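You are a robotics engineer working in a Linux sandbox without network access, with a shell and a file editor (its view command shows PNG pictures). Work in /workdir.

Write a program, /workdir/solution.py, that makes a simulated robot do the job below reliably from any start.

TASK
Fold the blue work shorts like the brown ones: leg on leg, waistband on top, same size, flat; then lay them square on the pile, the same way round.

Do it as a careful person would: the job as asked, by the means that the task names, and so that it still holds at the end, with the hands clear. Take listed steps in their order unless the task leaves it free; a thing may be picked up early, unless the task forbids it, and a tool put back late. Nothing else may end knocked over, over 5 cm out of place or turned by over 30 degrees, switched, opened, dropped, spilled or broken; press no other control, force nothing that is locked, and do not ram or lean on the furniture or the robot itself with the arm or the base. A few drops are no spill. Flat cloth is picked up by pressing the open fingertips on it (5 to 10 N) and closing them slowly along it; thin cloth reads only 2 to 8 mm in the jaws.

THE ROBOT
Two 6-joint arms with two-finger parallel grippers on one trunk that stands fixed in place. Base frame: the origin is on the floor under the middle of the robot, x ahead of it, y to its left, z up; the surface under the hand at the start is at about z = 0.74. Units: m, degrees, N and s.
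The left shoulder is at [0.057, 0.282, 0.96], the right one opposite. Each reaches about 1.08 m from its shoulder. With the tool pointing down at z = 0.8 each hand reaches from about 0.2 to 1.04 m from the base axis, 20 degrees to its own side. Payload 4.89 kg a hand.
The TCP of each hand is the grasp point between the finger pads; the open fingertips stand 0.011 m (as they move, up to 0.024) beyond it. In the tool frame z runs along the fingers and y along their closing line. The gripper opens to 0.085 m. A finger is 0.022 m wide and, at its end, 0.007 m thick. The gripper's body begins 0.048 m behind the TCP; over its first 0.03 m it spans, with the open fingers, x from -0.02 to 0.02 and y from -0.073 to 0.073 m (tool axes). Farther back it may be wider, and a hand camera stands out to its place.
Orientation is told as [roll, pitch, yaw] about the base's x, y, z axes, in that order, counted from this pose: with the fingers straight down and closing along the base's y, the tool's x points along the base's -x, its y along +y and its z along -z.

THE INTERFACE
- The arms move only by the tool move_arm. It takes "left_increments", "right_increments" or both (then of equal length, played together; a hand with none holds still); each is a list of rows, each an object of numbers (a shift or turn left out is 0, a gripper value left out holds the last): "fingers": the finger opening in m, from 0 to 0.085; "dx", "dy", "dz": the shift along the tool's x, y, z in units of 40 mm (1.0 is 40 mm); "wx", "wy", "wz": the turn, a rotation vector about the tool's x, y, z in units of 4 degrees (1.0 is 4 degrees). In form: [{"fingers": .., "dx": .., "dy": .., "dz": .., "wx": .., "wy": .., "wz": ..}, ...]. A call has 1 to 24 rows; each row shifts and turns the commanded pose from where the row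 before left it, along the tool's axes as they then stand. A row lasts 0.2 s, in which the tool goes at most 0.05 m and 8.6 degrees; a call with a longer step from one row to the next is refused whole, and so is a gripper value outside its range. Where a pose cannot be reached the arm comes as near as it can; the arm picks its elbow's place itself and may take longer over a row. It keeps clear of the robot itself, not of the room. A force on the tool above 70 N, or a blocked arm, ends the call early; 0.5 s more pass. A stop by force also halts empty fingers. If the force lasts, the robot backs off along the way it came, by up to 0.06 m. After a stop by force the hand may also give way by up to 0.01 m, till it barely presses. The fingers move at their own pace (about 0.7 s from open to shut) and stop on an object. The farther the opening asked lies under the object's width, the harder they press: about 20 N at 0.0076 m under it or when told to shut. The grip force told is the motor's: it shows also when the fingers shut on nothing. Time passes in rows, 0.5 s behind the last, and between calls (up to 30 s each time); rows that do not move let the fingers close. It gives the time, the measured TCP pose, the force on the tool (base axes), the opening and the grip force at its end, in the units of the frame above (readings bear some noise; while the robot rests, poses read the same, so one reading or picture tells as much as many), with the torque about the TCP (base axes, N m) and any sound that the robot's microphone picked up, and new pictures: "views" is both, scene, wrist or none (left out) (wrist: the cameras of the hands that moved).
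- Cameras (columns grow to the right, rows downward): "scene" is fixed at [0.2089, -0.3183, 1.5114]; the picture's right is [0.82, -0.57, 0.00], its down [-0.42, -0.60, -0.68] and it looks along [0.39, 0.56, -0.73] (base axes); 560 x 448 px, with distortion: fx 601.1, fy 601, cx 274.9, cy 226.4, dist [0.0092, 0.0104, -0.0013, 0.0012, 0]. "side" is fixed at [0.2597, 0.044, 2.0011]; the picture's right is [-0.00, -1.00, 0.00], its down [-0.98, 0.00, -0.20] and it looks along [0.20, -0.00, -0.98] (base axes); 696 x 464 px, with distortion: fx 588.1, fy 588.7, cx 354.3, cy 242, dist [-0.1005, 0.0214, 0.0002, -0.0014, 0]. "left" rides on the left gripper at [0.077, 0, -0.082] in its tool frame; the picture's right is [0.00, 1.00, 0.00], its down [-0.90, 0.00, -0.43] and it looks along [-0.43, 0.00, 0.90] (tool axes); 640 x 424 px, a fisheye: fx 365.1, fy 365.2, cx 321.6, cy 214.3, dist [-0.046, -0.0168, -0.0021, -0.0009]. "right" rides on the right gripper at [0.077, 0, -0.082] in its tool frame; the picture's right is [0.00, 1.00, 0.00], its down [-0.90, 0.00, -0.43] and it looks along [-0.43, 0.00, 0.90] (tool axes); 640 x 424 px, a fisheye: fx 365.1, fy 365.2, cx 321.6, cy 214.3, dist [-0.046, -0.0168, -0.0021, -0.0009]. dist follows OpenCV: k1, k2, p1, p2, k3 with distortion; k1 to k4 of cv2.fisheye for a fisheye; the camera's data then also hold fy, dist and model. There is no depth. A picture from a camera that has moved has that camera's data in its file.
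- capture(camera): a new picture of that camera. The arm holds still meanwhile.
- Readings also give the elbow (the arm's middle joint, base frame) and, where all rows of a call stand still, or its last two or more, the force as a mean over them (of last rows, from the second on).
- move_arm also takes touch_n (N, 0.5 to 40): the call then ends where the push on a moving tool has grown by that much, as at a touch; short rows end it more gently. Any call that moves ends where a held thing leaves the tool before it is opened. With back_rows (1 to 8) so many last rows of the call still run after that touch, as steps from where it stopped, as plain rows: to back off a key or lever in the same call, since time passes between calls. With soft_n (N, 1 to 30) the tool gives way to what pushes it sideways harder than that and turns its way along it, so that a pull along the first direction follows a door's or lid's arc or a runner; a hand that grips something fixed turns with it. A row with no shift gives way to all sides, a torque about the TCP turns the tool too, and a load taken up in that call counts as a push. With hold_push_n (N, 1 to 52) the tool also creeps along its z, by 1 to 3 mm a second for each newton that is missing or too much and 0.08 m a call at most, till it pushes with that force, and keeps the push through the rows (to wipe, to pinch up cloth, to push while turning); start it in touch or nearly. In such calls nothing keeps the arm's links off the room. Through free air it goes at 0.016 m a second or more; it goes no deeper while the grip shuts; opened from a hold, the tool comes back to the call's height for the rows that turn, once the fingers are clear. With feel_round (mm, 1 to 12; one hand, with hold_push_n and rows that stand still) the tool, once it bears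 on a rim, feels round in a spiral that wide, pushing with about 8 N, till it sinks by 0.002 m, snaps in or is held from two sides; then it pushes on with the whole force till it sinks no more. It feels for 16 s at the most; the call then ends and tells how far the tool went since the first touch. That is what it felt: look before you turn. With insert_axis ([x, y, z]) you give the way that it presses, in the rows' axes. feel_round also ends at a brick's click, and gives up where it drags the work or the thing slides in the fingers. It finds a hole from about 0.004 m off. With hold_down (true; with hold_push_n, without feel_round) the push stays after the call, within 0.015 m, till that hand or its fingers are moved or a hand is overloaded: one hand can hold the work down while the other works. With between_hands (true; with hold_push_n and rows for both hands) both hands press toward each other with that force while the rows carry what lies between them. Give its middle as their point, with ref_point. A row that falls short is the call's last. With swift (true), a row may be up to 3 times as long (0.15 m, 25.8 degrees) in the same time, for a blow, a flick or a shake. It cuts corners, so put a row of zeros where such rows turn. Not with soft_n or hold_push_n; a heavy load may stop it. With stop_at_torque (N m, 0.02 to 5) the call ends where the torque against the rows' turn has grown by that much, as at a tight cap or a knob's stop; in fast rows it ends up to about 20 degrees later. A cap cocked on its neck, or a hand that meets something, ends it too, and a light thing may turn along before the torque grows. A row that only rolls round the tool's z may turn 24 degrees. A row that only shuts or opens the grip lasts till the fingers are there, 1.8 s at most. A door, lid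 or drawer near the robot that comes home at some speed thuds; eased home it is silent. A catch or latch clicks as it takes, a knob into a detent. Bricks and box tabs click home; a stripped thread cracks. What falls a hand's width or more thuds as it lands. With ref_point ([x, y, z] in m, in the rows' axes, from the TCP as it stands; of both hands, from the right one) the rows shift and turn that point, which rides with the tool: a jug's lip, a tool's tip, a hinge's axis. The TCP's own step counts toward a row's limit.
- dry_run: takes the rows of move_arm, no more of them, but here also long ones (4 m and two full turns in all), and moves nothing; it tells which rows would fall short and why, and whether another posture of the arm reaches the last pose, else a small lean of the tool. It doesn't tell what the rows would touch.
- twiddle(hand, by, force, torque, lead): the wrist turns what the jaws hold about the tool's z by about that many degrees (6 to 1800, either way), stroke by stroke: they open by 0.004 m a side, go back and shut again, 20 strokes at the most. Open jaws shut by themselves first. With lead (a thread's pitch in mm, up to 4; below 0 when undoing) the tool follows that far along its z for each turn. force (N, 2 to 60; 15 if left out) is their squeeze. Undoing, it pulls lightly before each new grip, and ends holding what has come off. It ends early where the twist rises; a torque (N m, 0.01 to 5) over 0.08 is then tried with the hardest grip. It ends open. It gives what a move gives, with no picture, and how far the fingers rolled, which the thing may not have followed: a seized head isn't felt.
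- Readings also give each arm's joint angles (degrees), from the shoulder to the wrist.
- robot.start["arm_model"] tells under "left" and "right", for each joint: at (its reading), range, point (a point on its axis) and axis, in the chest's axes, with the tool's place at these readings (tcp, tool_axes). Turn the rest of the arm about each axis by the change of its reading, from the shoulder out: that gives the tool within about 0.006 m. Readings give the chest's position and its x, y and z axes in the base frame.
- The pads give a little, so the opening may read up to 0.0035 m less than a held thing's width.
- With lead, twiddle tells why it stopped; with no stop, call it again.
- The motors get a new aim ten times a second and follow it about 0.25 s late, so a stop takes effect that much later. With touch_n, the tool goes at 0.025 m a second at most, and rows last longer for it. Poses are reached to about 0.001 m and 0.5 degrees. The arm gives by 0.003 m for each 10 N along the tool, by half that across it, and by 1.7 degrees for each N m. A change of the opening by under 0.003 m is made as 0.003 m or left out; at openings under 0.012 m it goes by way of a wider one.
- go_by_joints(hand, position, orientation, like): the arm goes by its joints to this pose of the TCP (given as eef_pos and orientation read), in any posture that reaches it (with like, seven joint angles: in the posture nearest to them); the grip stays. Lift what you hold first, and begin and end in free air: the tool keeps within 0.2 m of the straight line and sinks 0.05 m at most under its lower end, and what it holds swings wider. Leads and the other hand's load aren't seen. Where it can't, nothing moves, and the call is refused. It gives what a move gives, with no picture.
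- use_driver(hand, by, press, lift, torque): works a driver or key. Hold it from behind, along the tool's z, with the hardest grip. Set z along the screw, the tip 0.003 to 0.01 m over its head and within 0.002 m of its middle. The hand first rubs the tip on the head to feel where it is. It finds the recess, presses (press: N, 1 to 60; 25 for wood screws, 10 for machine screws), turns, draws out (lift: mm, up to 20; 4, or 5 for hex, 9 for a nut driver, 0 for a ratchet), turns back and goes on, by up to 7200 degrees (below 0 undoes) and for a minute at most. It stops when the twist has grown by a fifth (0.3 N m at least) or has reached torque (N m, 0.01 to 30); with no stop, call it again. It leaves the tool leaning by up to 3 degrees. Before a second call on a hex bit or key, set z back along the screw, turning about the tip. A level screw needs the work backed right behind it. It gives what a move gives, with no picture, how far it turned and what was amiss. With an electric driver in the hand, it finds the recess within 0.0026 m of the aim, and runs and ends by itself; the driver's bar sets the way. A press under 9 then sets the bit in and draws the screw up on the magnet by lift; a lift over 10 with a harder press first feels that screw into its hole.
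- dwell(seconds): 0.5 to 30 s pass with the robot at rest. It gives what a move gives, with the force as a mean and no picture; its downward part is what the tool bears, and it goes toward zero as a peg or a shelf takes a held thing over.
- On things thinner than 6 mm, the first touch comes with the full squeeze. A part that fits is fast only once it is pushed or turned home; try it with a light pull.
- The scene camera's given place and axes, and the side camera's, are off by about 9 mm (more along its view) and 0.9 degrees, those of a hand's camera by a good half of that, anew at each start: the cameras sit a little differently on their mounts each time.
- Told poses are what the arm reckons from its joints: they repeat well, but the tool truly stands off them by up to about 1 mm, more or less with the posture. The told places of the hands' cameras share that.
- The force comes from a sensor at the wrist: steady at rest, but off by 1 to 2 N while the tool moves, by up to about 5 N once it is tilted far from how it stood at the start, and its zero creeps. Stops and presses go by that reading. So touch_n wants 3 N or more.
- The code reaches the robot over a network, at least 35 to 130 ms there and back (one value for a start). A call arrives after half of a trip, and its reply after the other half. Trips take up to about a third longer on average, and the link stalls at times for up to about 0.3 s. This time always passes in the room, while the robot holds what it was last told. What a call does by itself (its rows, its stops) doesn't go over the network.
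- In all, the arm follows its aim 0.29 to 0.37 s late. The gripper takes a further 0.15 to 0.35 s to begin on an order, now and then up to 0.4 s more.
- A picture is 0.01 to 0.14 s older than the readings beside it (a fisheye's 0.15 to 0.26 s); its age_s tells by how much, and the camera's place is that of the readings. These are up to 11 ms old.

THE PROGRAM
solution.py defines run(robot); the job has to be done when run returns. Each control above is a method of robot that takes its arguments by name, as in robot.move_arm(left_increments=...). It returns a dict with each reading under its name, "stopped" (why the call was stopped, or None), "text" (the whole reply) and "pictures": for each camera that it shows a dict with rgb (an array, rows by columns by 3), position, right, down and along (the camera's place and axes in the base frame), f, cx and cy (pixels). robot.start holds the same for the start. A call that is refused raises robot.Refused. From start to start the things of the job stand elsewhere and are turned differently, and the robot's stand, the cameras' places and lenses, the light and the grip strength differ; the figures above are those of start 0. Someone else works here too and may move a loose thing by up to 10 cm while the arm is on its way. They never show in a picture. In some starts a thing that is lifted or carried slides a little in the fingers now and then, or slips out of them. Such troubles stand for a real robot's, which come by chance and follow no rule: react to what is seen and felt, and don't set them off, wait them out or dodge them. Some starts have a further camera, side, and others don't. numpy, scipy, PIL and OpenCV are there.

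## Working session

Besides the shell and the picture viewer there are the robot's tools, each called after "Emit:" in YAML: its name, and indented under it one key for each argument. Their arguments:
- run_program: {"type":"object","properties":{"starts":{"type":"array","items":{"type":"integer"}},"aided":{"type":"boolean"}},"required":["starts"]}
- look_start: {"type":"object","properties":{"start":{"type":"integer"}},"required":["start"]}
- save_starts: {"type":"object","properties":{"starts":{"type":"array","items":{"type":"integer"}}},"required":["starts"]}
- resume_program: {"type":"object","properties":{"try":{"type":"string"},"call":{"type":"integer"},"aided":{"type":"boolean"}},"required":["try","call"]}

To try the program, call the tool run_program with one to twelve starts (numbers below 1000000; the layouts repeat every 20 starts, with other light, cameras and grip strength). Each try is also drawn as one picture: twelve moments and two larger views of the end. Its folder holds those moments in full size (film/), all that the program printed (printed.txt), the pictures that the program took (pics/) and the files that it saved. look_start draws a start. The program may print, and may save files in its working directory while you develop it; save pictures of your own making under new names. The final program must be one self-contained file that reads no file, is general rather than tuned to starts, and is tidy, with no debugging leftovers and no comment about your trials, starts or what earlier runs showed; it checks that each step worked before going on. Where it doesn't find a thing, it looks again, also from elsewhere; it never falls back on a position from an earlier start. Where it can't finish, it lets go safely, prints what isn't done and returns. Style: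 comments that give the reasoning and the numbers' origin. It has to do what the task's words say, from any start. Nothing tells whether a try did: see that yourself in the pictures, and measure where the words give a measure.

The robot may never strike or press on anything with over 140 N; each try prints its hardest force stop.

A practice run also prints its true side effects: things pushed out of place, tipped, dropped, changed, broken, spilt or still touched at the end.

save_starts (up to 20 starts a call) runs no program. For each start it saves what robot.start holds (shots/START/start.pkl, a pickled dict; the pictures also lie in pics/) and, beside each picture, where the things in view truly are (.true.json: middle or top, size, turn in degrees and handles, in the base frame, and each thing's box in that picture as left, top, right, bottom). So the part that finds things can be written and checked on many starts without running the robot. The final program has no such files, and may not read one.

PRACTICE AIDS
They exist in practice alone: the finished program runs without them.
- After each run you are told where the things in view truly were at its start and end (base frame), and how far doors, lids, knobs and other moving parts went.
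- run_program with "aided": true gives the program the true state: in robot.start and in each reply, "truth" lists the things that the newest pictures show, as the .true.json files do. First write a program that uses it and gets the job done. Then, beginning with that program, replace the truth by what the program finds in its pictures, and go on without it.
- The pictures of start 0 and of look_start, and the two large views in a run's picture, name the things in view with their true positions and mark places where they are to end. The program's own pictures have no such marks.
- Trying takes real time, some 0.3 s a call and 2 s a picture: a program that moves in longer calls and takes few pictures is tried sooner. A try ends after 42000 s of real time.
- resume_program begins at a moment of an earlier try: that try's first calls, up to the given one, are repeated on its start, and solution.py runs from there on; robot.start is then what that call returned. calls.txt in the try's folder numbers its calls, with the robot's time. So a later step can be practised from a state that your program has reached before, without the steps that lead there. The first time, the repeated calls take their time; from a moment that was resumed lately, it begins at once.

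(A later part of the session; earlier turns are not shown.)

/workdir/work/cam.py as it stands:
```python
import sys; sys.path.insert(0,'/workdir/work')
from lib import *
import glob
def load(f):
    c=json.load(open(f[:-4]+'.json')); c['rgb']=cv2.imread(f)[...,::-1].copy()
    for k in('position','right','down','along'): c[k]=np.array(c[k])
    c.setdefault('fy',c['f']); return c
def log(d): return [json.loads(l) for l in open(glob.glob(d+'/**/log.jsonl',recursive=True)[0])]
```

Emit:
run_program:
  starts: [300,301,302,303,305,306,307,308,310,311,312,313]
  aided: true

```text
start 300: the program ran to its end; ended at 195 s after 100 calls; force stops 0; side effects: none; picture: runs/017_start300/film.png
truly, at the start (base frame, m): blue work shorts middle [0.488, 0.03, 0.743], its own corners (two of the hem, then the upper outer ends) [[0.25, -0.287, 0.746], [0.25, 0.347, 0.746], [0.73, 0.229, 0.746], [0.729, -0.165, 0.75]], the middle of its top edge [0.73, 0.03, 0.743], 100% lying open; folded brown shorts middle [0.454, -0.467, 0.764], turned -83.0 degrees; folded brown shorts middle [0.459, -0.46, 0.748], turned -85.0 degrees
truly, at the end (base frame, m): blue work shorts middle [0.439, -0.455, 0.781], its own corners (two of the hem, then the upper outer ends) [[0.538, -0.626, 0.769], [0.506, -0.624, 0.771], [0.589, -0.492, 0.798], [0.59, -0.502, 0.78]], the middle of its top edge [0.575, -0.312, 0.783], 31% lying open; folded brown shorts middle [0.454, -0.467, 0.764], turned -83.0 degrees; folded brown shorts middle [0.459, -0.46, 0.748], turned -85.0 degrees
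Trying again to fold the legs under the waist: pretended miss.
Done: 0.274 x 0.305 m on a pile of 0.274 x 0.316 m.

start 301: the program ran to its end; ended at 172 s after 85 calls; force stops 0; side effects: none; picture: runs/017_start301/film.png
truly, at the start (base frame, m): blue work shorts middle [0.538, 0.03, 0.743], its own corners (two of the hem, then the upper outer ends) [[0.3, -0.287, 0.746], [0.3, 0.347, 0.746], [0.78, 0.229, 0.746], [0.779, -0.165, 0.75]], the middle of its top edge [0.78, 0.03, 0.743], 100% lying open; folded brown shorts middle [0.462, -0.52, 0.764], turned -69.0 degrees; folded brown shorts middle [0.466, -0.512, 0.748], turned -72.0 degrees
truly, at the end (base frame, m): blue work shorts middle [0.435, -0.505, 0.781], its own corners (two of the hem, then the upper outer ends) [[0.572, -0.622, 0.777], [0.551, -0.657, 0.782], [0.596, -0.489, 0.81], [0.596, -0.481, 0.778]], the middle of its top edge [0.527, -0.327, 0.792], 32% lying open; folded brown shorts middle [0.462, -0.52, 0.764], turned -69.0 degrees; folded brown shorts middle [0.466, -0.512, 0.748], turned -72.0 degrees
Done: 0.285 x 0.318 m on a pile of 0.275 x 0.316 m.

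start 302: the program ran to its end; ended at 173 s after 85 calls; force stops 0; side effects: none; picture: runs/017_start302/film.png
truly, at the start (base frame, m): blue work shorts middle [0.488, 0.03, 0.743], its own corners (two of the hem, then the upper outer ends) [[0.25, -0.287, 0.746], [0.25, 0.347, 0.746], [0.73, 0.229, 0.746], [0.729, -0.165, 0.75]], the middle of its top edge [0.73, 0.03, 0.743], 100% lying open; folded brown shorts middle [0.437, -0.531, 0.764], turned -109.0 degrees; folded brown shorts middle [0.445, -0.527, 0.748], turned -112.0 degrees
truly, at the end (base frame, m): blue work shorts middle [0.431, -0.514, 0.781], its own corners (two of the hem, then the upper outer ends) [[0.43, -0.707, 0.773], [0.418, -0.682, 0.774], [0.56, -0.609, 0.803], [0.561, -0.614, 0.778]], the middle of its top edge [0.621, -0.442, 0.789], 32% lying open; folded brown shorts middle [0.437, -0.531, 0.764], turned -109.0 degrees; folded brown shorts middle [0.445, -0.527, 0.748], turned -112.0 degrees
Done: 0.289 x 0.315 m on a pile of 0.278 x 0.317 m.

start 303: the program ran to its end; ended at 180 s after 85 calls; force stops 0; side effects: none; picture: runs/017_start303/film.png
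truly, at the start (base frame, m): blue work shorts middle [0.538, 0.13, 0.743], its own corners (two of the hem, then the upper outer ends) [[0.3, -0.187, 0.746], [0.3, 0.447, 0.746], [0.78, 0.329, 0.746], [0.779, -0.065, 0.75]], the middle of its top edge [0.78, 0.13, 0.743], 100% lying open; folded brown shorts middle [0.489, -0.42, 0.764], turned -96.0 degrees
truly, at the end (base frame, m): blue work shorts middle [0.484, -0.398, 0.781], its own corners (two of the hem, then the upper outer ends) [[0.548, -0.582, 0.755], [0.506, -0.564, 0.778], [0.626, -0.461, 0.794], [0.626, -0.474, 0.778]], the middle of its top edge [0.646, -0.285, 0.779], 31% lying open; folded brown shorts middle [0.489, -0.42, 0.764], turned -96.0 degrees; folded brown shorts middle [0.495, -0.415, 0.748], turned -99.0 degrees
Done: 0.286 x 0.301 m on a pile of 0.274 x 0.315 m.

start 305: the program ran to its end; ended at 70 s after 27 calls; force stops 0; side effects: none; picture: runs/017_start305/film.png
truly, at the start (base frame, m): blue work shorts middle [0.488, 0.03, 0.743], its own corners (two of the hem, then the upper outer ends) [[0.25, -0.287, 0.746], [0.25, 0.347, 0.746], [0.73, 0.229, 0.746], [0.729, -0.165, 0.75]], the middle of its top edge [0.73, 0.03, 0.743], 100% lying open; folded brown shorts middle [0.434, -0.5, 0.764], turned -95.0 degrees; folded brown shorts middle [0.44, -0.494, 0.748], turned -98.0 degrees
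truly, at the end (base frame, m): blue work shorts middle [0.51, -0.025, 0.746], its own corners (two of the hem, then the upper outer ends) [[0.254, -0.283, 0.744], [0.333, -0.086, 0.748], [0.713, 0.222, 0.742], [0.732, -0.161, 0.749]], the middle of its top edge [0.733, 0.033, 0.742], 68% lying open; folded brown shorts middle [0.434, -0.5, 0.764], turned -95.0 degrees; folded brown shorts middle [0.44, -0.494, 0.748], turned -98.0 degrees
Trying again to lay leg on leg: the shorts slipped out of a hand.
Not done: could not lay leg on leg (the shorts no longer lie open).

start 306: the program ran to its end; ended at 176 s after 85 calls; force stops 0; side effects: none; picture: runs/017_start306/film.png
truly, at the start (base frame, m): blue work shorts middle [0.488, 0.08, 0.743], its own corners (two of the hem, then the upper outer ends) [[0.25, -0.237, 0.746], [0.25, 0.397, 0.746], [0.73, 0.279, 0.746], [0.729, -0.115, 0.75]], the middle of its top edge [0.73, 0.08, 0.743], 100% lying open
truly, at the end (base frame, m): blue work shorts middle [0.435, -0.461, 0.781], its own corners (two of the hem, then the upper outer ends) [[0.532, -0.637, 0.768], [0.503, -0.627, 0.773], [0.593, -0.48, 0.799], [0.592, -0.505, 0.78]], the middle of its top edge [0.568, -0.314, 0.778], 32% lying open; folded brown shorts middle [0.453, -0.476, 0.764], turned -84.0 degrees; folded brown shorts middle [0.457, -0.469, 0.748], turned -86.0 degrees
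Done: 0.285 x 0.319 m on a pile of 0.284 x 0.320 m.

start 307: the program ran to its end; ended at 145 s after 73 calls; force stops 0; side effects: none; picture: runs/017_start307/film.png
truly, at the start (base frame, m): blue work shorts middle [0.488, 0.03, 0.743], its own corners (two of the hem, then the upper outer ends) [[0.25, -0.287, 0.746], [0.25, 0.347, 0.746], [0.73, 0.229, 0.746], [0.729, -0.165, 0.75]], the middle of its top edge [0.73, 0.03, 0.743], 100% lying open; folded brown shorts middle [0.432, -0.518, 0.764], turned -79.0 degrees; folded brown shorts middle [0.437, -0.511, 0.748], turned -82.0 degrees
truly, at the end (base frame, m): blue work shorts middle [0.455, -0.499, 0.78], its own corners (two of the hem, then the upper outer ends) [[0.569, -0.635, 0.744], [0.543, -0.642, 0.741], [0.615, -0.5, 0.773], [0.603, -0.492, 0.745]], the middle of its top edge [0.555, -0.331, 0.79], 30% lying open; folded brown shorts middle [0.432, -0.518, 0.764], turned -79.0 degrees; folded brown shorts middle [0.437, -0.511, 0.748], turned -82.0 degrees
The shorts lie off the pile's edges; laying them again.
Not done: could not take them off the pile (a hand did not get where it was sent).

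start 308: the program ran to its end; ended at 253 s after 124 calls; force stops 0; side effects: none; picture: runs/017_start308/film.png
truly, at the start (base frame, m): blue work shorts middle [0.488, 0.03, 0.743], its own corners (two of the hem, then the upper outer ends) [[0.25, -0.287, 0.746], [0.25, 0.347, 0.746], [0.73, 0.229, 0.746], [0.729, -0.165, 0.75]], the middle of its top edge [0.73, 0.03, 0.743], 100% lying open; folded brown shorts middle [0.476, -0.487, 0.764], turned -87.0 degrees; folded brown shorts middle [0.481, -0.481, 0.748], turned -90.0 degrees
truly, at the end (base frame, m): blue work shorts middle [0.475, -0.472, 0.781], its own corners (two of the hem, then the upper outer ends) [[0.554, -0.65, 0.783], [0.541, -0.644, 0.781], [0.617, -0.514, 0.81], [0.63, -0.505, 0.777]], the middle of its top edge [0.62, -0.342, 0.791], 31% lying open; folded brown shorts middle [0.482, -0.49, 0.764], turned -88.0 degrees; folded brown shorts middle [0.486, -0.483, 0.748], turned -91.0 degrees
The shorts lie off the pile's edges; laying them again.
Done: 0.279 x 0.314 m on a pile of 0.275 x 0.315 m.

start 310: the program ran to its end; ended at 173 s after 85 calls; force stops 0; side effects: none; picture: runs/017_start310/film.png
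truly, at the start (base frame, m): blue work shorts middle [0.588, 0.08, 0.743], its own corners (two of the hem, then the upper outer ends) [[0.35, -0.237, 0.746], [0.35, 0.397, 0.746], [0.83, 0.279, 0.746], [0.829, -0.115, 0.75]], the middle of its top edge [0.83, 0.08, 0.743], 100% lying open; folded brown shorts middle [0.569, -0.447, 0.764], turned -96.0 degrees; folded brown shorts middle [0.575, -0.442, 0.748], turned -98.0 degrees
truly, at the end (base frame, m): blue work shorts middle [0.557, -0.424, 0.781], its own corners (two of the hem, then the upper outer ends) [[0.611, -0.615, 0.773], [0.586, -0.613, 0.772], [0.707, -0.478, 0.802], [0.707, -0.481, 0.779]], the middle of its top edge [0.715, -0.299, 0.789], 31% lying open; folded brown shorts middle [0.569, -0.447, 0.764], turned -96.0 degrees; folded brown shorts middle [0.575, -0.442, 0.748], turned -98.0 degrees
Done: 0.288 x 0.322 m on a pile of 0.280 x 0.319 m.

start 311: the program ran to its end; ended at 176 s after 85 calls; force stops 0; side effects: none; picture: runs/017_start311/film.png
truly, at the start (base frame, m): blue work shorts middle [0.488, 0.13, 0.743], its own corners (two of the hem, then the upper outer ends) [[0.25, -0.187, 0.746], [0.25, 0.447, 0.746], [0.73, 0.329, 0.746], [0.729, -0.065, 0.75]], the middle of its top edge [0.73, 0.13, 0.743], 100% lying open
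truly, at the end (base frame, m): blue work shorts middle [0.383, -0.36, 0.781], its own corners (two of the hem, then the upper outer ends) [[0.434, -0.544, 0.774], [0.417, -0.54, 0.773], [0.512, -0.437, 0.807], [0.513, -0.447, 0.78]], the middle of its top edge [0.554, -0.268, 0.789], 30% lying open; folded brown shorts middle [0.396, -0.38, 0.764], turned -98.0 degrees; folded brown shorts middle [0.402, -0.375, 0.748], turned -100.0 degrees
Done: 0.278 x 0.296 m on a pile of 0.275 x 0.319 m.

start 312: the program ran to its end; ended at 109 s after 50 calls; force stops 0; side effects: none; picture: runs/017_start312/film.png
truly, at the start (base frame, m): blue work shorts middle [0.538, 0.08, 0.743], its own corners (two of the hem, then the upper outer ends) [[0.3, -0.237, 0.746], [0.3, 0.397, 0.746], [0.78, 0.279, 0.746], [0.779, -0.115, 0.75]], the middle of its top edge [0.78, 0.08, 0.743], 100% lying open
truly, at the end (base frame, m): blue work shorts middle [0.559, -0.127, 0.763], its own corners (two of the hem, then the upper outer ends) [[0.602, -0.249, 0.741], [0.559, -0.218, 0.741], [0.697, -0.164, 0.78], [0.707, -0.182, 0.748]], the middle of its top edge [0.683, 0.004, 0.755], 20% lying open
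Trying again to fold the legs under the waist: the shorts slipped out of a hand.
Not done: could not fold the legs under the waist (leg on leg they measure 0.275 x 0.234 m, not 0.482 x 0.314).

start 313: the program ran to its end; ended at 201 s after 99 calls; force stops 0; side effects: none; picture: runs/017_start313/film.png
truly, at the start (base frame, m): blue work shorts middle [0.538, 0.03, 0.743], its own corners (two of the hem, then the upper outer ends) [[0.3, -0.287, 0.746], [0.3, 0.347, 0.746], [0.78, 0.229, 0.746], [0.779, -0.165, 0.75]], the middle of its top edge [0.78, 0.03, 0.743], 100% lying open; folded brown shorts middle [0.509, -0.503, 0.764], turned -97.0 degrees; folded brown shorts middle [0.515, -0.498, 0.748], turned -99.0 degrees
truly, at the end (base frame, m): blue work shorts middle [0.498, -0.483, 0.781], its own corners (two of the hem, then the upper outer ends) [[0.548, -0.67, 0.788], [0.533, -0.658, 0.773], [0.638, -0.548, 0.81], [0.644, -0.545, 0.779]], the middle of its top edge [0.661, -0.372, 0.791], 31% lying open; folded brown shorts middle [0.509, -0.503, 0.764], turned -97.0 degrees; folded brown shorts middle [0.515, -0.498, 0.748], turned -99.0 degrees
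Trying again to lay leg on leg: pretended miss.
Done: 0.274 x 0.310 m on a pile of 0.271 x 0.314 m.
```

```bash
cd /workdir; for d in runs/017_*; do head -1 $d/log.jsonl | python3 -c "import sys,json; l=json.loads(sys.stdin.read()); print('$d',l['k'],l['v'])"; done; python3 work/s10.py runs/017_* 2>&1 | cut -c1-330; python3 work/tops.py work/t.png end runs/017_*
```

```text
runs/017_start300 1 {'miss': 2}
runs/017_start301 19 {}
runs/017_start302 18 {}
runs/017_start303 14 {}
runs/017_start305 5 {'slip': [1, ['left'], 0.7]}
runs/017_start306 18 {}
runs/017_start307 10 {'spoil': [0.045, 0, 6]}
runs/017_start308 8 {'spoil': [0, 0.05, 0]}
runs/017_start310 18 {}
runs/017_start311 14 {}
runs/017_start312 6 {'slip': [2, ['left'], 0.7]}
runs/017_start313 0 {'miss': 1}
017_start300  pin 4.1/6.7 arc 4.3/6.5  sw h[ 5 16 27] w[-11  2 19] [half 0.481x0.310 -1.2 h[ 5 6 19] w[-10  1 17] top 0.766]
      sk 0.040 pin 10.0/10.5 !!mishap pretended miss [half 0.448x0.307 -0.2 h[ 5 6 17] w[-10  1 17] top 0.774]
      sk 0.048 pin 10.0/10.0 lif 8.1/9.2 [packet 0.276x0.306 1.8 h[-38  2 -3] w[-1 7 20] top 0.775]
      pin 10.8/11.1 lif 9.2/10.8 [done 0.272x0.304 -2.0 h[-31  1  2] w[-1 10 19] top 0.81] off [-1. -9.] pile err [ 1. -1.] -0.2 true off [-13.  14.] [done 0.274x0.305 -2.0 h[-32  2  2] w[-1 10 18] top 0.799] off [-2. -9.] pile err [ 1. -1.] -0.2 true off [-13.  14.]
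017_start301  pin 5.2/7.3 arc 3.9/4.7  sw h[ 7 1 25] w[-15 22 28] [half 0.481x0.327 -1.8 h[ 11 -25  4] w[-7 -9 21] top 0.776]
      sk 0.004 pin 9.9/10.9 lif 8.1/9.9 [packet 0.285x0.315 2.0 h[-33 -21 -1] w[ 2 -3 31] top 0.781]
      pin 8.3/9.9 lif 8.1/8.8 [done 0.283x0.318 2.8 h[-20 -35  5] w[ 0 -8 32] top 0.813] off [-1. -2.] pile err [-2. 10.] -1.0 true off [-20.  23.] [done 0.285x0.318 2.8 h[-21 -35  5] w[ 0 -8 32] top 0.813] off [-1. -2.] pile err [-2. 10.] -1.0 true off [-20.  23.]
017_start302  pin 5.0/8.3 arc 5.0/7.6  sw h[ 2 8 19] w[-11  1 22] [half 0.489x0.313 -1.2 h[ 3 4 17] w[-10 -1 21] top 0.768]
      sk 0.027 pin 8.9/10.9 lif 7.3/10.6 [packet 0.289x0.315 1.5 h[-28 20 -1] w[ 1 10 25] top 0.779]
      pin 7.9/10.9 lif 6.9/9.9 [done 0.287x0.315 -1.2 h[-12 25  1] w[-1 4 25] top 0.808] off [ 4. -9.] pile err [-6.  1.] -0.8 true off [-11.  14.] [done 0.289x0.315 -1.0 h[-12 25  1] w[-1 5 25] top 0.803] off [ 4. -9.] pile err [-6.  1.] -0.8 true off [-11.  14.]
017_start303  pin 3.2/8.4 arc 3.6/7.6  sw h[11 49 32] w[-2 37 23] [half 0.480x0.305 -1.5 h[12 15 4] w[-1 20 6] top 0.769]
      sk 0.050 pin 10.4/12.4 lif 9.6/10.8 [packet 0.286x0.307 5.8 h[-73 29  0] w[ 1 17 14] top 0.79]
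      pin 9.6/10.8 lif 8.0/9.6 [done 0.284x0.300 1.0 h[-42 18 23] w[ 0 13 16] top 0.814] off [ 4. -2.] pile err [-1. -2.] -0.5 true off [-6. 21.] [done 0.286x0.301 1.2 h[-42 18 23] w[ 0 13 16] top 0.808] off [ 4. -2.] pile err [-1. -2.] -0.5 true off [-7. 21.]
017_start305  pin 4.2/8.0 !!mishap the shorts slipped out of a hand !!trouble the shorts no longer lie open
017_start306  pin 4.0/4.8 arc 4.0/4.4  sw h[11 31 29] w[-4 28 19] [half 0.497x0.318 1.2 h[14 6 8] w[-4 22 16] top 0.766]
      sk 0.025 pin 10.8/10.4 lif 10.0/7.6 [packet 0.288x0.312 3.8 h[-35  3 -1] w[ 4 27 20] top 0.783]
      pin 9.2/7.6 lif 8.8/7.2 [done 0.284x0.319 0.5 h[-29 11  5] w[ 1 25 19] top 0.809] off [ 0. -8.] pile err [0. 9.] 0.5 true off [-16.  17.] [done 0.285x0.319 0.5 h[-29 10  5] w[ 1 25 19] top 0.8] off [-0. -8.] pile err [0. 9.] 0.5 true off [-16.  17.]
017_start307  pin 4.8/6.9 arc 4.8/5.1  sw h[ 1 11 29] w[-20  5 28] [half 0.476x0.313 -2.0 h[ 2 -10  1] w[-18 -10 24] top 0.771]
      sk 0.029 pin 10.8/8.7 lif 9.9/8.1 [packet 0.276x0.301 0.5 h[-29 23 -4] w[-8 -4 30] top 0.779]
      pin 9.9/10.5 lif 8.1/9.9 [done 0.269x0.303 7.8 h[-26 -7 -3] w[12 -8 28] top 0.809] off [41. -4.] pile err [-3.  7.] -0.2 true off [26. 14.] !!trouble a hand did not get where it was sent
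017_start308  pin 3.9/7.5 arc 4.5/6.3  sw h[ 4 9 24] w[-14 14 29] [half 0.478x0.316 -2.0 h[ 6 -7 1] w[-10 -9 16] top 0.767]
      sk 0.024 pin 10.5/10.5 lif 8.4/9.9 [packet 0.281x0.313 3.0 h[-35 -8  4] w[ 1 0 28] top 0.774]
      pin 10.8/8.7 lif 9.9/7.5 [done 0.276x0.299 -2.2 h[-34  0 -2] w[-5 1 32] top 0.81] off [ 6. 39.] pile err [-9.  3.] 0.5 true off [-15.  71.] pin 9.6/10.8 lif 8.7/9.9 [packet 0.279x0.311 2.0 h[-25  8  5] w[-5 6 37] top 0.782]
      pin 9.3/12.0 lif 8.4/11.7 [done 0.278x0.313 1.2 h[-13  6 -2] w[-13 -9 33] top 0.81] off [ 6. -5.] pile err [-3. -0.] -0.2 true off [-6. 18.] [done 0.279x0.314 1.2 h[-13  6 -2] w[-13 -9 33] top 0.81] off [ 5. -5.] pile err [-3. -0.] -0.2 true off [-6. 18.]
017_start310  pin 6.4/8.3 arc 6.1/8.0  sw h[10 3 21] w[-7 18 23] [half 0.493x0.317 -1.8 h[ 9 -2 14] w[-5 4 20] top 0.768]
      sk 0.027 pin 8.8/9.9 lif 8.3/9.6 [packet 0.291x0.326 3.5 h[-33 -9 -1] w[ 3 8 23] top 0.788]
      pin 9.9/9.1 lif 8.3/8.3 [done 0.288x0.321 2.0 h[-25  2 -1] w[ 0 3 23] top 0.809] off [ 2. -4.] pile err [-2.  4.] 0.0 true off [-14.  22.] [done 0.288x0.322 1.8 h[-25  2 -1] w[ 0 3 23] top 0.804] off [ 1. -4.] pile err [-2.  4.] 0.0 true off [-14.  22.]
017_start311  pin 4.6/9.1 arc 3.8/7.7  sw h[-1 37 15] w[-9 39 27] [half 0.483x0.320 -5.2 h[ 8 -12 11] w[-10 14 30] top 0.778]
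      sk 0.000 pin 9.1/11.5 lif 8.8/10.5 [packet 0.289x0.313 5.5 h[-37 -9 -3] w[-1 12 29] top 0.777]
      pin 10.1/10.1 lif 8.8/8.4 [done 0.277x0.297 -3.0 h[-17  4 -1] w[ 0 9 27] top 0.807] off [-2. -4.] pile err [-3.  6.] 0.0 true off [-16.  18.] [done 0.278x0.296 -3.0 h[-17  4 -1] w[-1 10 27] top 0.807] off [-2. -4.] pile err [-3.  6.] 0.0 true off [-16.  18.]
017_start312  pin 3.2/6.4 arc 3.2/4.3  sw h[ 0 64 12] w[-9 46 24] [half 0.483x0.312 -5.0 h[ 8 6 18] w[-9 15 28] top 0.777]
      sk 0.036 pin 10.7/10.7 !!mishap the shorts slipped out of a hand [half 0.275x0.234 14.8 h[-43 31  0] w[-10 18 32] top 0.827]
      !!trouble leg on leg they measure 0.275 x 0.234 m, not 0.482 x 0.314
017_start313  pin 4.2/6.8 !!mishap pretended miss pin 5.7/5.3 arc 4.9/4.9  sw h[12 -6 20] w[-12 14 31] [half 0.475x0.314 -1.5 h[ 12 -11  9] w[-9 3 26] top 0.774]
      sk 0.020 pin 9.1/8.7 lif 8.7/8.0 [packet 0.279x0.307 3.5 h[-65 26 -1] w[-2 3 30] top 0.784]
      pin 8.7/9.9 lif 8.4/8.4 [done 0.273x0.309 0.2 h[-15 12 -15] w[-6 -3 30] top 0.812] off [ 1. -5.] pile err [-4.  7.] 0.2 true off [-13.  19.] [done 0.274x0.310 0.5 h[-15 12 -15] w[-6 -3 31] top 0.81] off [ 1. -5.] pile err [-4.  7.] 0.2 true off [-13.  19.]
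```

View /workdir/work/t.png

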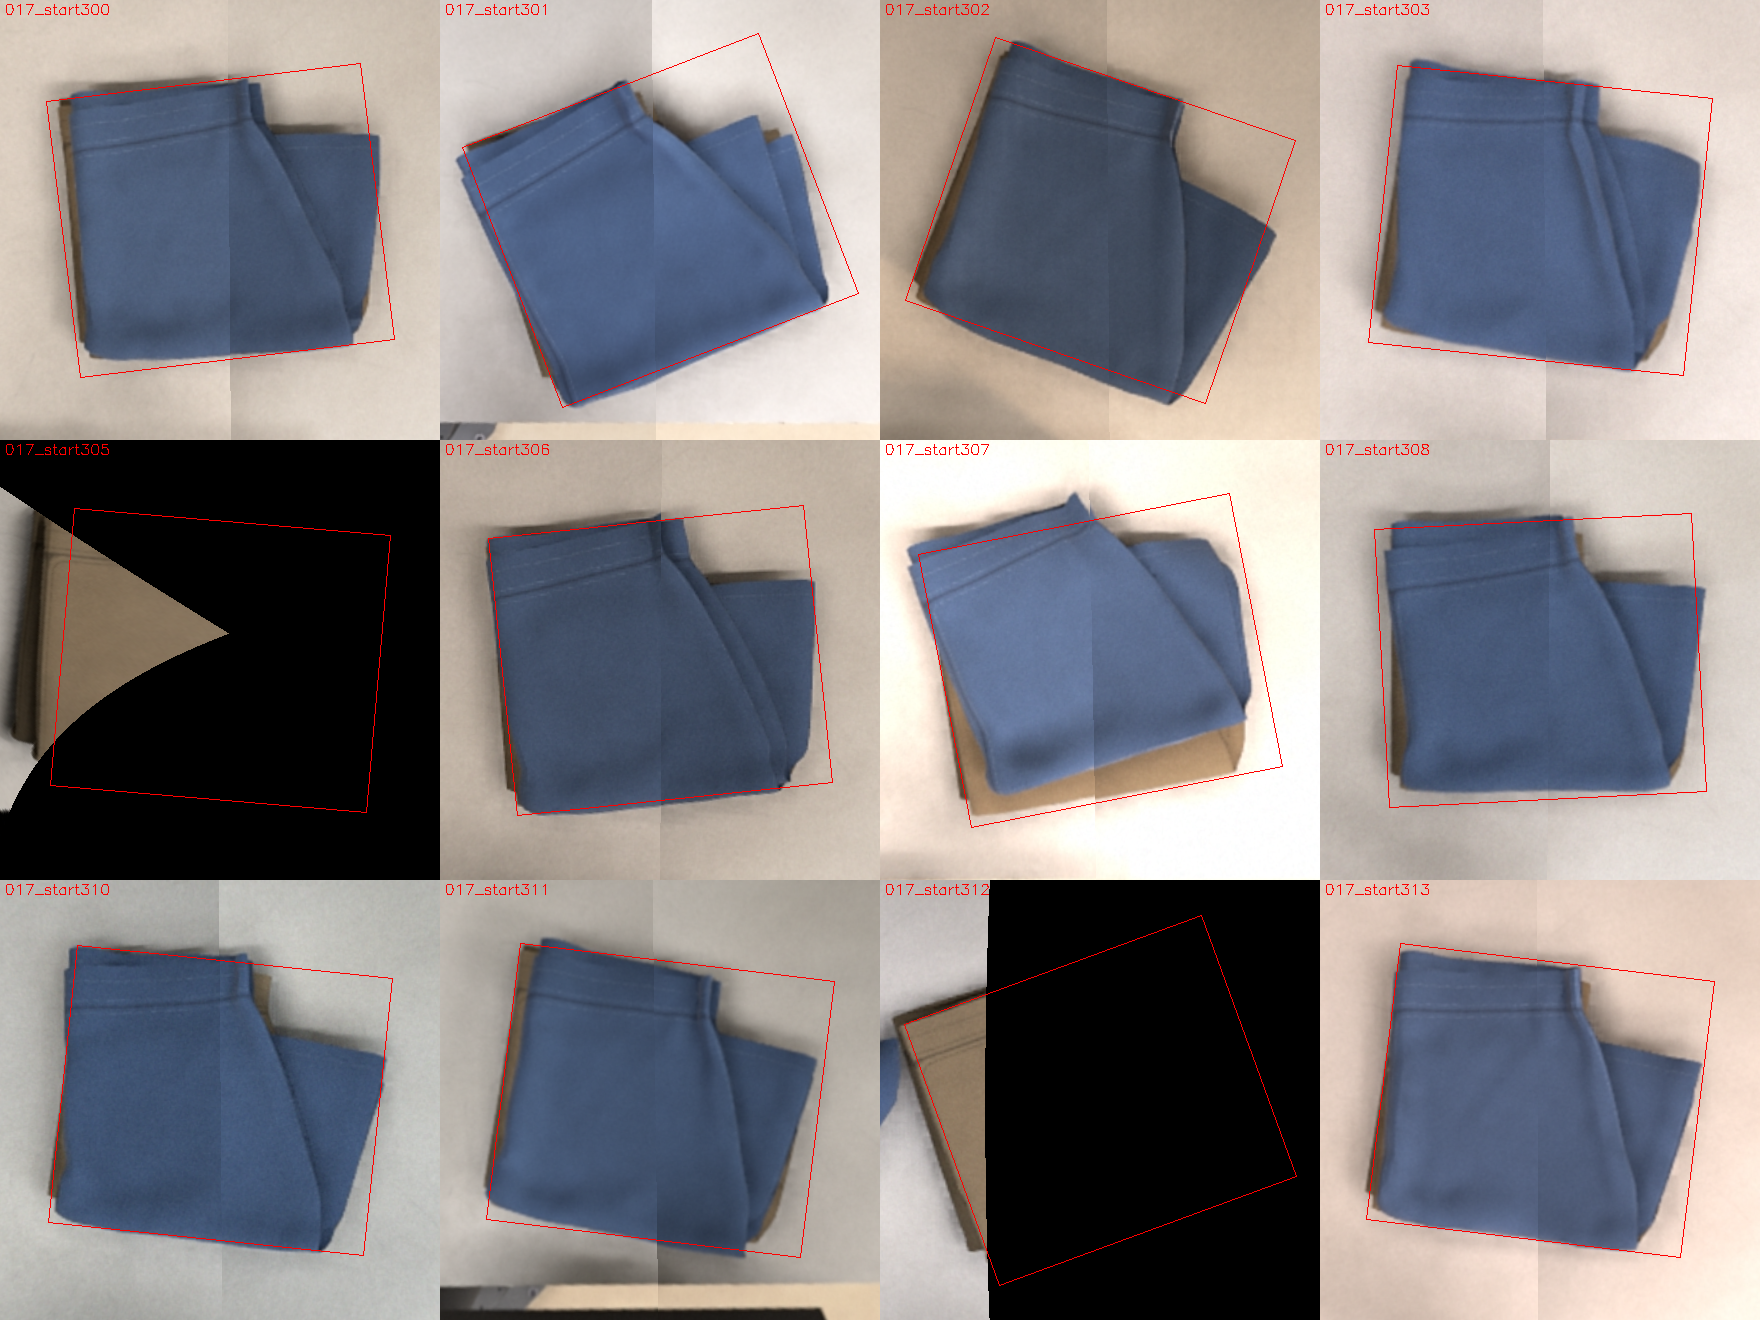

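```bash
cd /workdir; cat work/halves.py; cat work/pick.py; python3 work/halves.py work/t.png runs/017_*; for d in runs/017_* runs/010_*; do python3 - $d <<'EOF'
import sys,json
L=[json.loads(l) for l in open(sys.argv[1]+'/log.jsonl')]
p=[l for l in L if l['tag']=='plan'][0]; h=[l for l in L if l['tag']=='hover'][0]; pi=[l for l in L if l['tag']=='pinched'][0]
print(sys.argv[1][5:],L[0]['v'].get('FROM_WAIST'),p['choice'],round(p['room'],3),[round(e*1000) for e in h['errors']],[round(z,4) for z in pi['table']],pi['left']['F'],pi['right']['F'],[l['half']['yaw'] for l in L if 'half' in l][:1],[ (l['toe'] if 'toe' in l else round(l['why']*1000),l['right']['F'][2]) for l in L if l['tag']=='pressed'])
EOF
done
```

```text
import sys; sys.path.insert(0,'/workdir/work')
from tops import *; from pick import pics_at
out,tag=sys.argv[1:3]; ims=[]
for d in sys.argv[3:]:
    fs=pics_at(d,tag,'right')
    if not fs: continue
    L=log(d); b=next(t for t in L[0]['truth'] if 'blue' in t['name']); x0,yc=b['own_corners'][0][0],b['neck'][1]
    l=next(l for l in L if l['tag']==tag); c=l[tag]['c']
    im,f=top([load(g) for g in fs],0.748 if tag=='half' else 0.756,c,0.27); im=np.ascontiguousarray(im[...,::-1])
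    if tag=='half':
        cv2.polylines(im,[f(np.array([(x0+u,yc-half(u)) for u in np.linspace(0,.48,49)]+[(x0+.48,yc),(x0,yc)]))],True,(0,0,255),1)
    for p in l['blue']['own_corners']+[l['blue']['neck']]: cv2.circle(im,tuple(f(np.array([p[:2]]))[0].tolist()),3,(0,255,255),1)
    im=np.ascontiguousarray(im[:,70:-70]); cv2.putText(im,d.split('/')[-1],(4,14),0,0.5,(0,0,255),1); ims.append(im)
while len(ims)%4: ims.append(0*ims[0])
cv2.imwrite(out,np.vstack([np.hstack(ims[i:i+4]) for i in range(0,len(ims),4)]))
"""pictures that belong to a tag"""
import sys,json,glob,re,os
sys.path.insert(0,'/workdir/work')
from cam import *
SH=dict(pinched=1,arc=1,swept=1,stroked=1,patted=1,half=2,pinched2=1,lifted=2,over=2,laid=1,opened=1,packet=2,pinched3=1,released=1,done=2,trouble=2)
def pics_at(d,tag,cam,nth=0,count=2):
    L=[l for l in log(d) if l.get('shots',SH.get(l['tag'],0))]; sc=sorted(glob.glob(f'{d}/pics/*_scene.png'))[1:]
    i=[i for i,l in enumerate(L) if l['tag']==tag]
    if not i or nth>=len(i): return []
    f=sc[i[nth]]; n=os.path.basename(f)[:3]
    if cam=='scene': return [f]
    fs=sorted(glob.glob(f'{d}/pics/*_{cam}.png'))
    if cam=='side': return [g for g in fs if int(os.path.basename(g)[:3])==int(n)+1]
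    return [g for g in fs if os.path.basename(g)[:3]<n][-count:]
if __name__=='__main__':
    cam=sys.argv[2]
    for d in sys.argv[3:]:
      for tag in sys.argv[1].split(','):
        nth=0
        if ':' in tag: tag,nth=tag.split(':'); nth=int(nth)
        print(*pics_at(d,tag,cam,nth))
017_start300 None [0.0, 0, [-25, -25], [10, -10]] 0.053 [4, 7] [0.7421, 0.7425] [-0.1, 0.6, 0.8] [-1.9, -1.1, 11.7] [-1.25] [(10, 5.5), (9, 6.8), (9, 5.7), (9, 2.7)]
017_start301 None [0.0, 0, [-25, -10], [10, 10]] 0.049 [-6, -5] [0.7416, 0.7422] [1.1, -2.6, 26.7] [-2.7, -0.4, 8.8] [-1.75] [(9, 3.8), (9, 4.1), (9, 4.5), (8, 3.2)]
017_start302 None [0.0, 0, [-25, -25], [10, -10]] 0.051 [-2, 1] [0.7414, 0.7424] [2.0, -0.5, 3.2] [-2.6, -1.6, 9.5] [-1.25] [(10, 8.4), (9, 5.4), (9, 5.5), (9, 2.0)]
017_start303 None [0.0, 0, [-15, 0], [30, 30]] 0.063 [10, 12] [0.7415, 0.7425] [2.3, -3.1, 24.6] [0.0, 0.2, 10.0] [-1.5] [(10, 6.2), (10, 5.6), (10, 6.5), (9, 4.3)]
017_start305 None [0.0, 0, [-25, -25], [10, -10]] 0.052 [-1, -1] [0.7416, 0.7423] [3.3, -1.1, 2.1] [-1.4, 2.4, 10.2] [] []
017_start306 None [0.0, 0, [-25, -10], [10, 10]] 0.065 [3, 3] [0.7422, 0.7421] [2.9, 0.4, 2.2] [-3.3, 0.0, 10.5] [1.25] [(10, 6.4), (10, 3.7), (9, 3.1), (9, 1.0)]
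017_start307 None [0.0, 0, [-25, -25], [10, -10]] 0.053 [4, 2] [0.7417, 0.7424] [2.6, -0.2, 2.1] [-4.3, 2.5, 11.0] [-2.0] []
017_start308 None [0.0, 0, [-25, -25], [10, -10]] 0.053 [-4, -3] [0.7422, 0.7436] [2.7, 0.1, 1.4] [-4.6, 1.0, 11.7] [-2.0] [(11, 9.6), (11, 8.2), (9, 7.7), (9, 3.8)]
017_start310 None [0.0, -25, [-5, -5], [30, 10]] 0.054 [-2, -2] [0.7424, 0.742] [1.5, 0.5, 6.0] [-3.1, -0.4, 13.7] [-1.75] [(10, 5.3), (10, 2.2), (9, 3.7), (8, 2.2)]
017_start311 None [0.0, 0, [-25, -25], [20, 0]] 0.067 [-2, 0] [0.7413, 0.7421] [1.1, -0.9, 3.1] [-2.5, 0.7, 10.8] [-5.25] [(10, 1.7), (9, 3.4), (9, 3.6), (8, -0.8)]
017_start312 None [0.0, 0, [-15, -15], [20, 0]] 0.06 [-1, 2] [0.7419, 0.7426] [1.9, 0.4, 14.6] [-1.1, 0.4, 8.5] [-5.0] []
017_start313 None [0.0, 0, [-25, -10], [10, 10]] 0.049 [-1, -1] [0.7422, 0.7425] [0.0, -1.6, 1.6] [-3.1, 1.3, 10.0] [-1.5] [(10, 5.8), (10, 6.4), (9, 3.2), (9, 1.7)]
010_start100 None [0.0, 0, [-25, -25], [10, -10]] 0.067 [3, 4] [0.7417, 0.7409] [1.0, 0.7, 2.1] [-1.1, 1.5, 10.2] [-0.25] []
010_start101 0.015 [0.025, -25, [-25, -25], [10, -10]] 0.059 [5, 2] [0.742, 0.742] [1.3, -0.9, 5.3] [-0.3, 2.7, 9.2] [-1.75] []
010_start102 0.015 [0.0, 0, [-25, -25], [0, 0]] 0.06 [-1, 0] [0.7423, 0.7432] [1.4, -0.3, 5.9] [-2.8, 0.0, 9.8] [-1.0] []
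010_start103 None [0.0, 0, [-15, 0], [30, 10]] 0.064 [5, 6] [0.7412, 0.7422] [0.7, -1.5, 25.0] [-1.5, 1.6, 9.1] [-0.25] []
010_start109 None [0.0, 0, [-25, 0], [10, 10]] 0.054 [7, 6] [0.7417, 0.7426] [3.1, -0.8, 10.9] [-3.0, 2.9, 8.9] [2.75] []
010_start110 None [0.0, 0, [-5, -5], [30, 10]] 0.061 [1, 10] [0.7417, 0.7419] [-3.7, -2.1, 34.4] [-0.3, 2.1, 7.0] [-0.75] []
010_start111 0.015 [0.0, 0, [-25, -10], [20, 20]] 0.062 [1, 0] [0.7417, 0.7441] [0.3, -0.3, 5.7] [-2.4, -0.6, 9.2] [-1.75] []
010_start112 None [0.0, 0, [-15, 0], [20, 20]] 0.07 [-1, 5] [0.7428, 0.7423] [2.7, 0.2, 1.8] [-4.0, -1.1, 14.5] [-1.25] []
010_start113 None [0.0, 0, [-25, -25], [10, -10]] 0.055 [-5, -4] [0.7412, 0.7412] [0.7, -0.8, 10.7] [-2.4, 1.7, 10.1] [-1.0] []
010_start114 0.035 [0.0, 0, [-25, -25], [10, -10]] 0.058 [0, -2] [0.7409, 0.7421] [3.3, 0.1, 3.1] [-2.2, 2.3, 10.4] [-1.5] []
010_start117 None [0.0, 0, [-25, -25], [10, -10]] 0.061 [-1, 1] [0.7414, 0.7418] [2.8, -0.7, 9.0] [-0.9, -0.8, 9.8] [-1.25] []
010_start118 0.035 [0.0, 0, [-25, -10], [20, 20]] 0.061 [3, 5] [0.7426, 0.7418] [1.6, -0.3, -0.4] [-5.3, 1.4, 14.6] [-1.5] []Traceback (most recent call last):
  File "/workdir/work/halves.py", line 15, in <module>
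    cv2.imwrite(out,np.vstack([np.hstack(ims[i:i+4]) for i in range(0,len(ims),4)]))
                    ~~~~~~~~~^^^^^^^^^^^^^^^^^^^^^^^^^^^^^^^^^^^^^^^^^^^^^^^^^^^^^^
    return _nx.concatenate(arrs, 0, dtype=dtype, casting=casting)
           ~~~~~~~~~~~~~~~^^^^^^^^^^^^^^^^^^^^^^^^^^^^^^^^^^^^^^^
ValueError: need at least one array to concatenate
```

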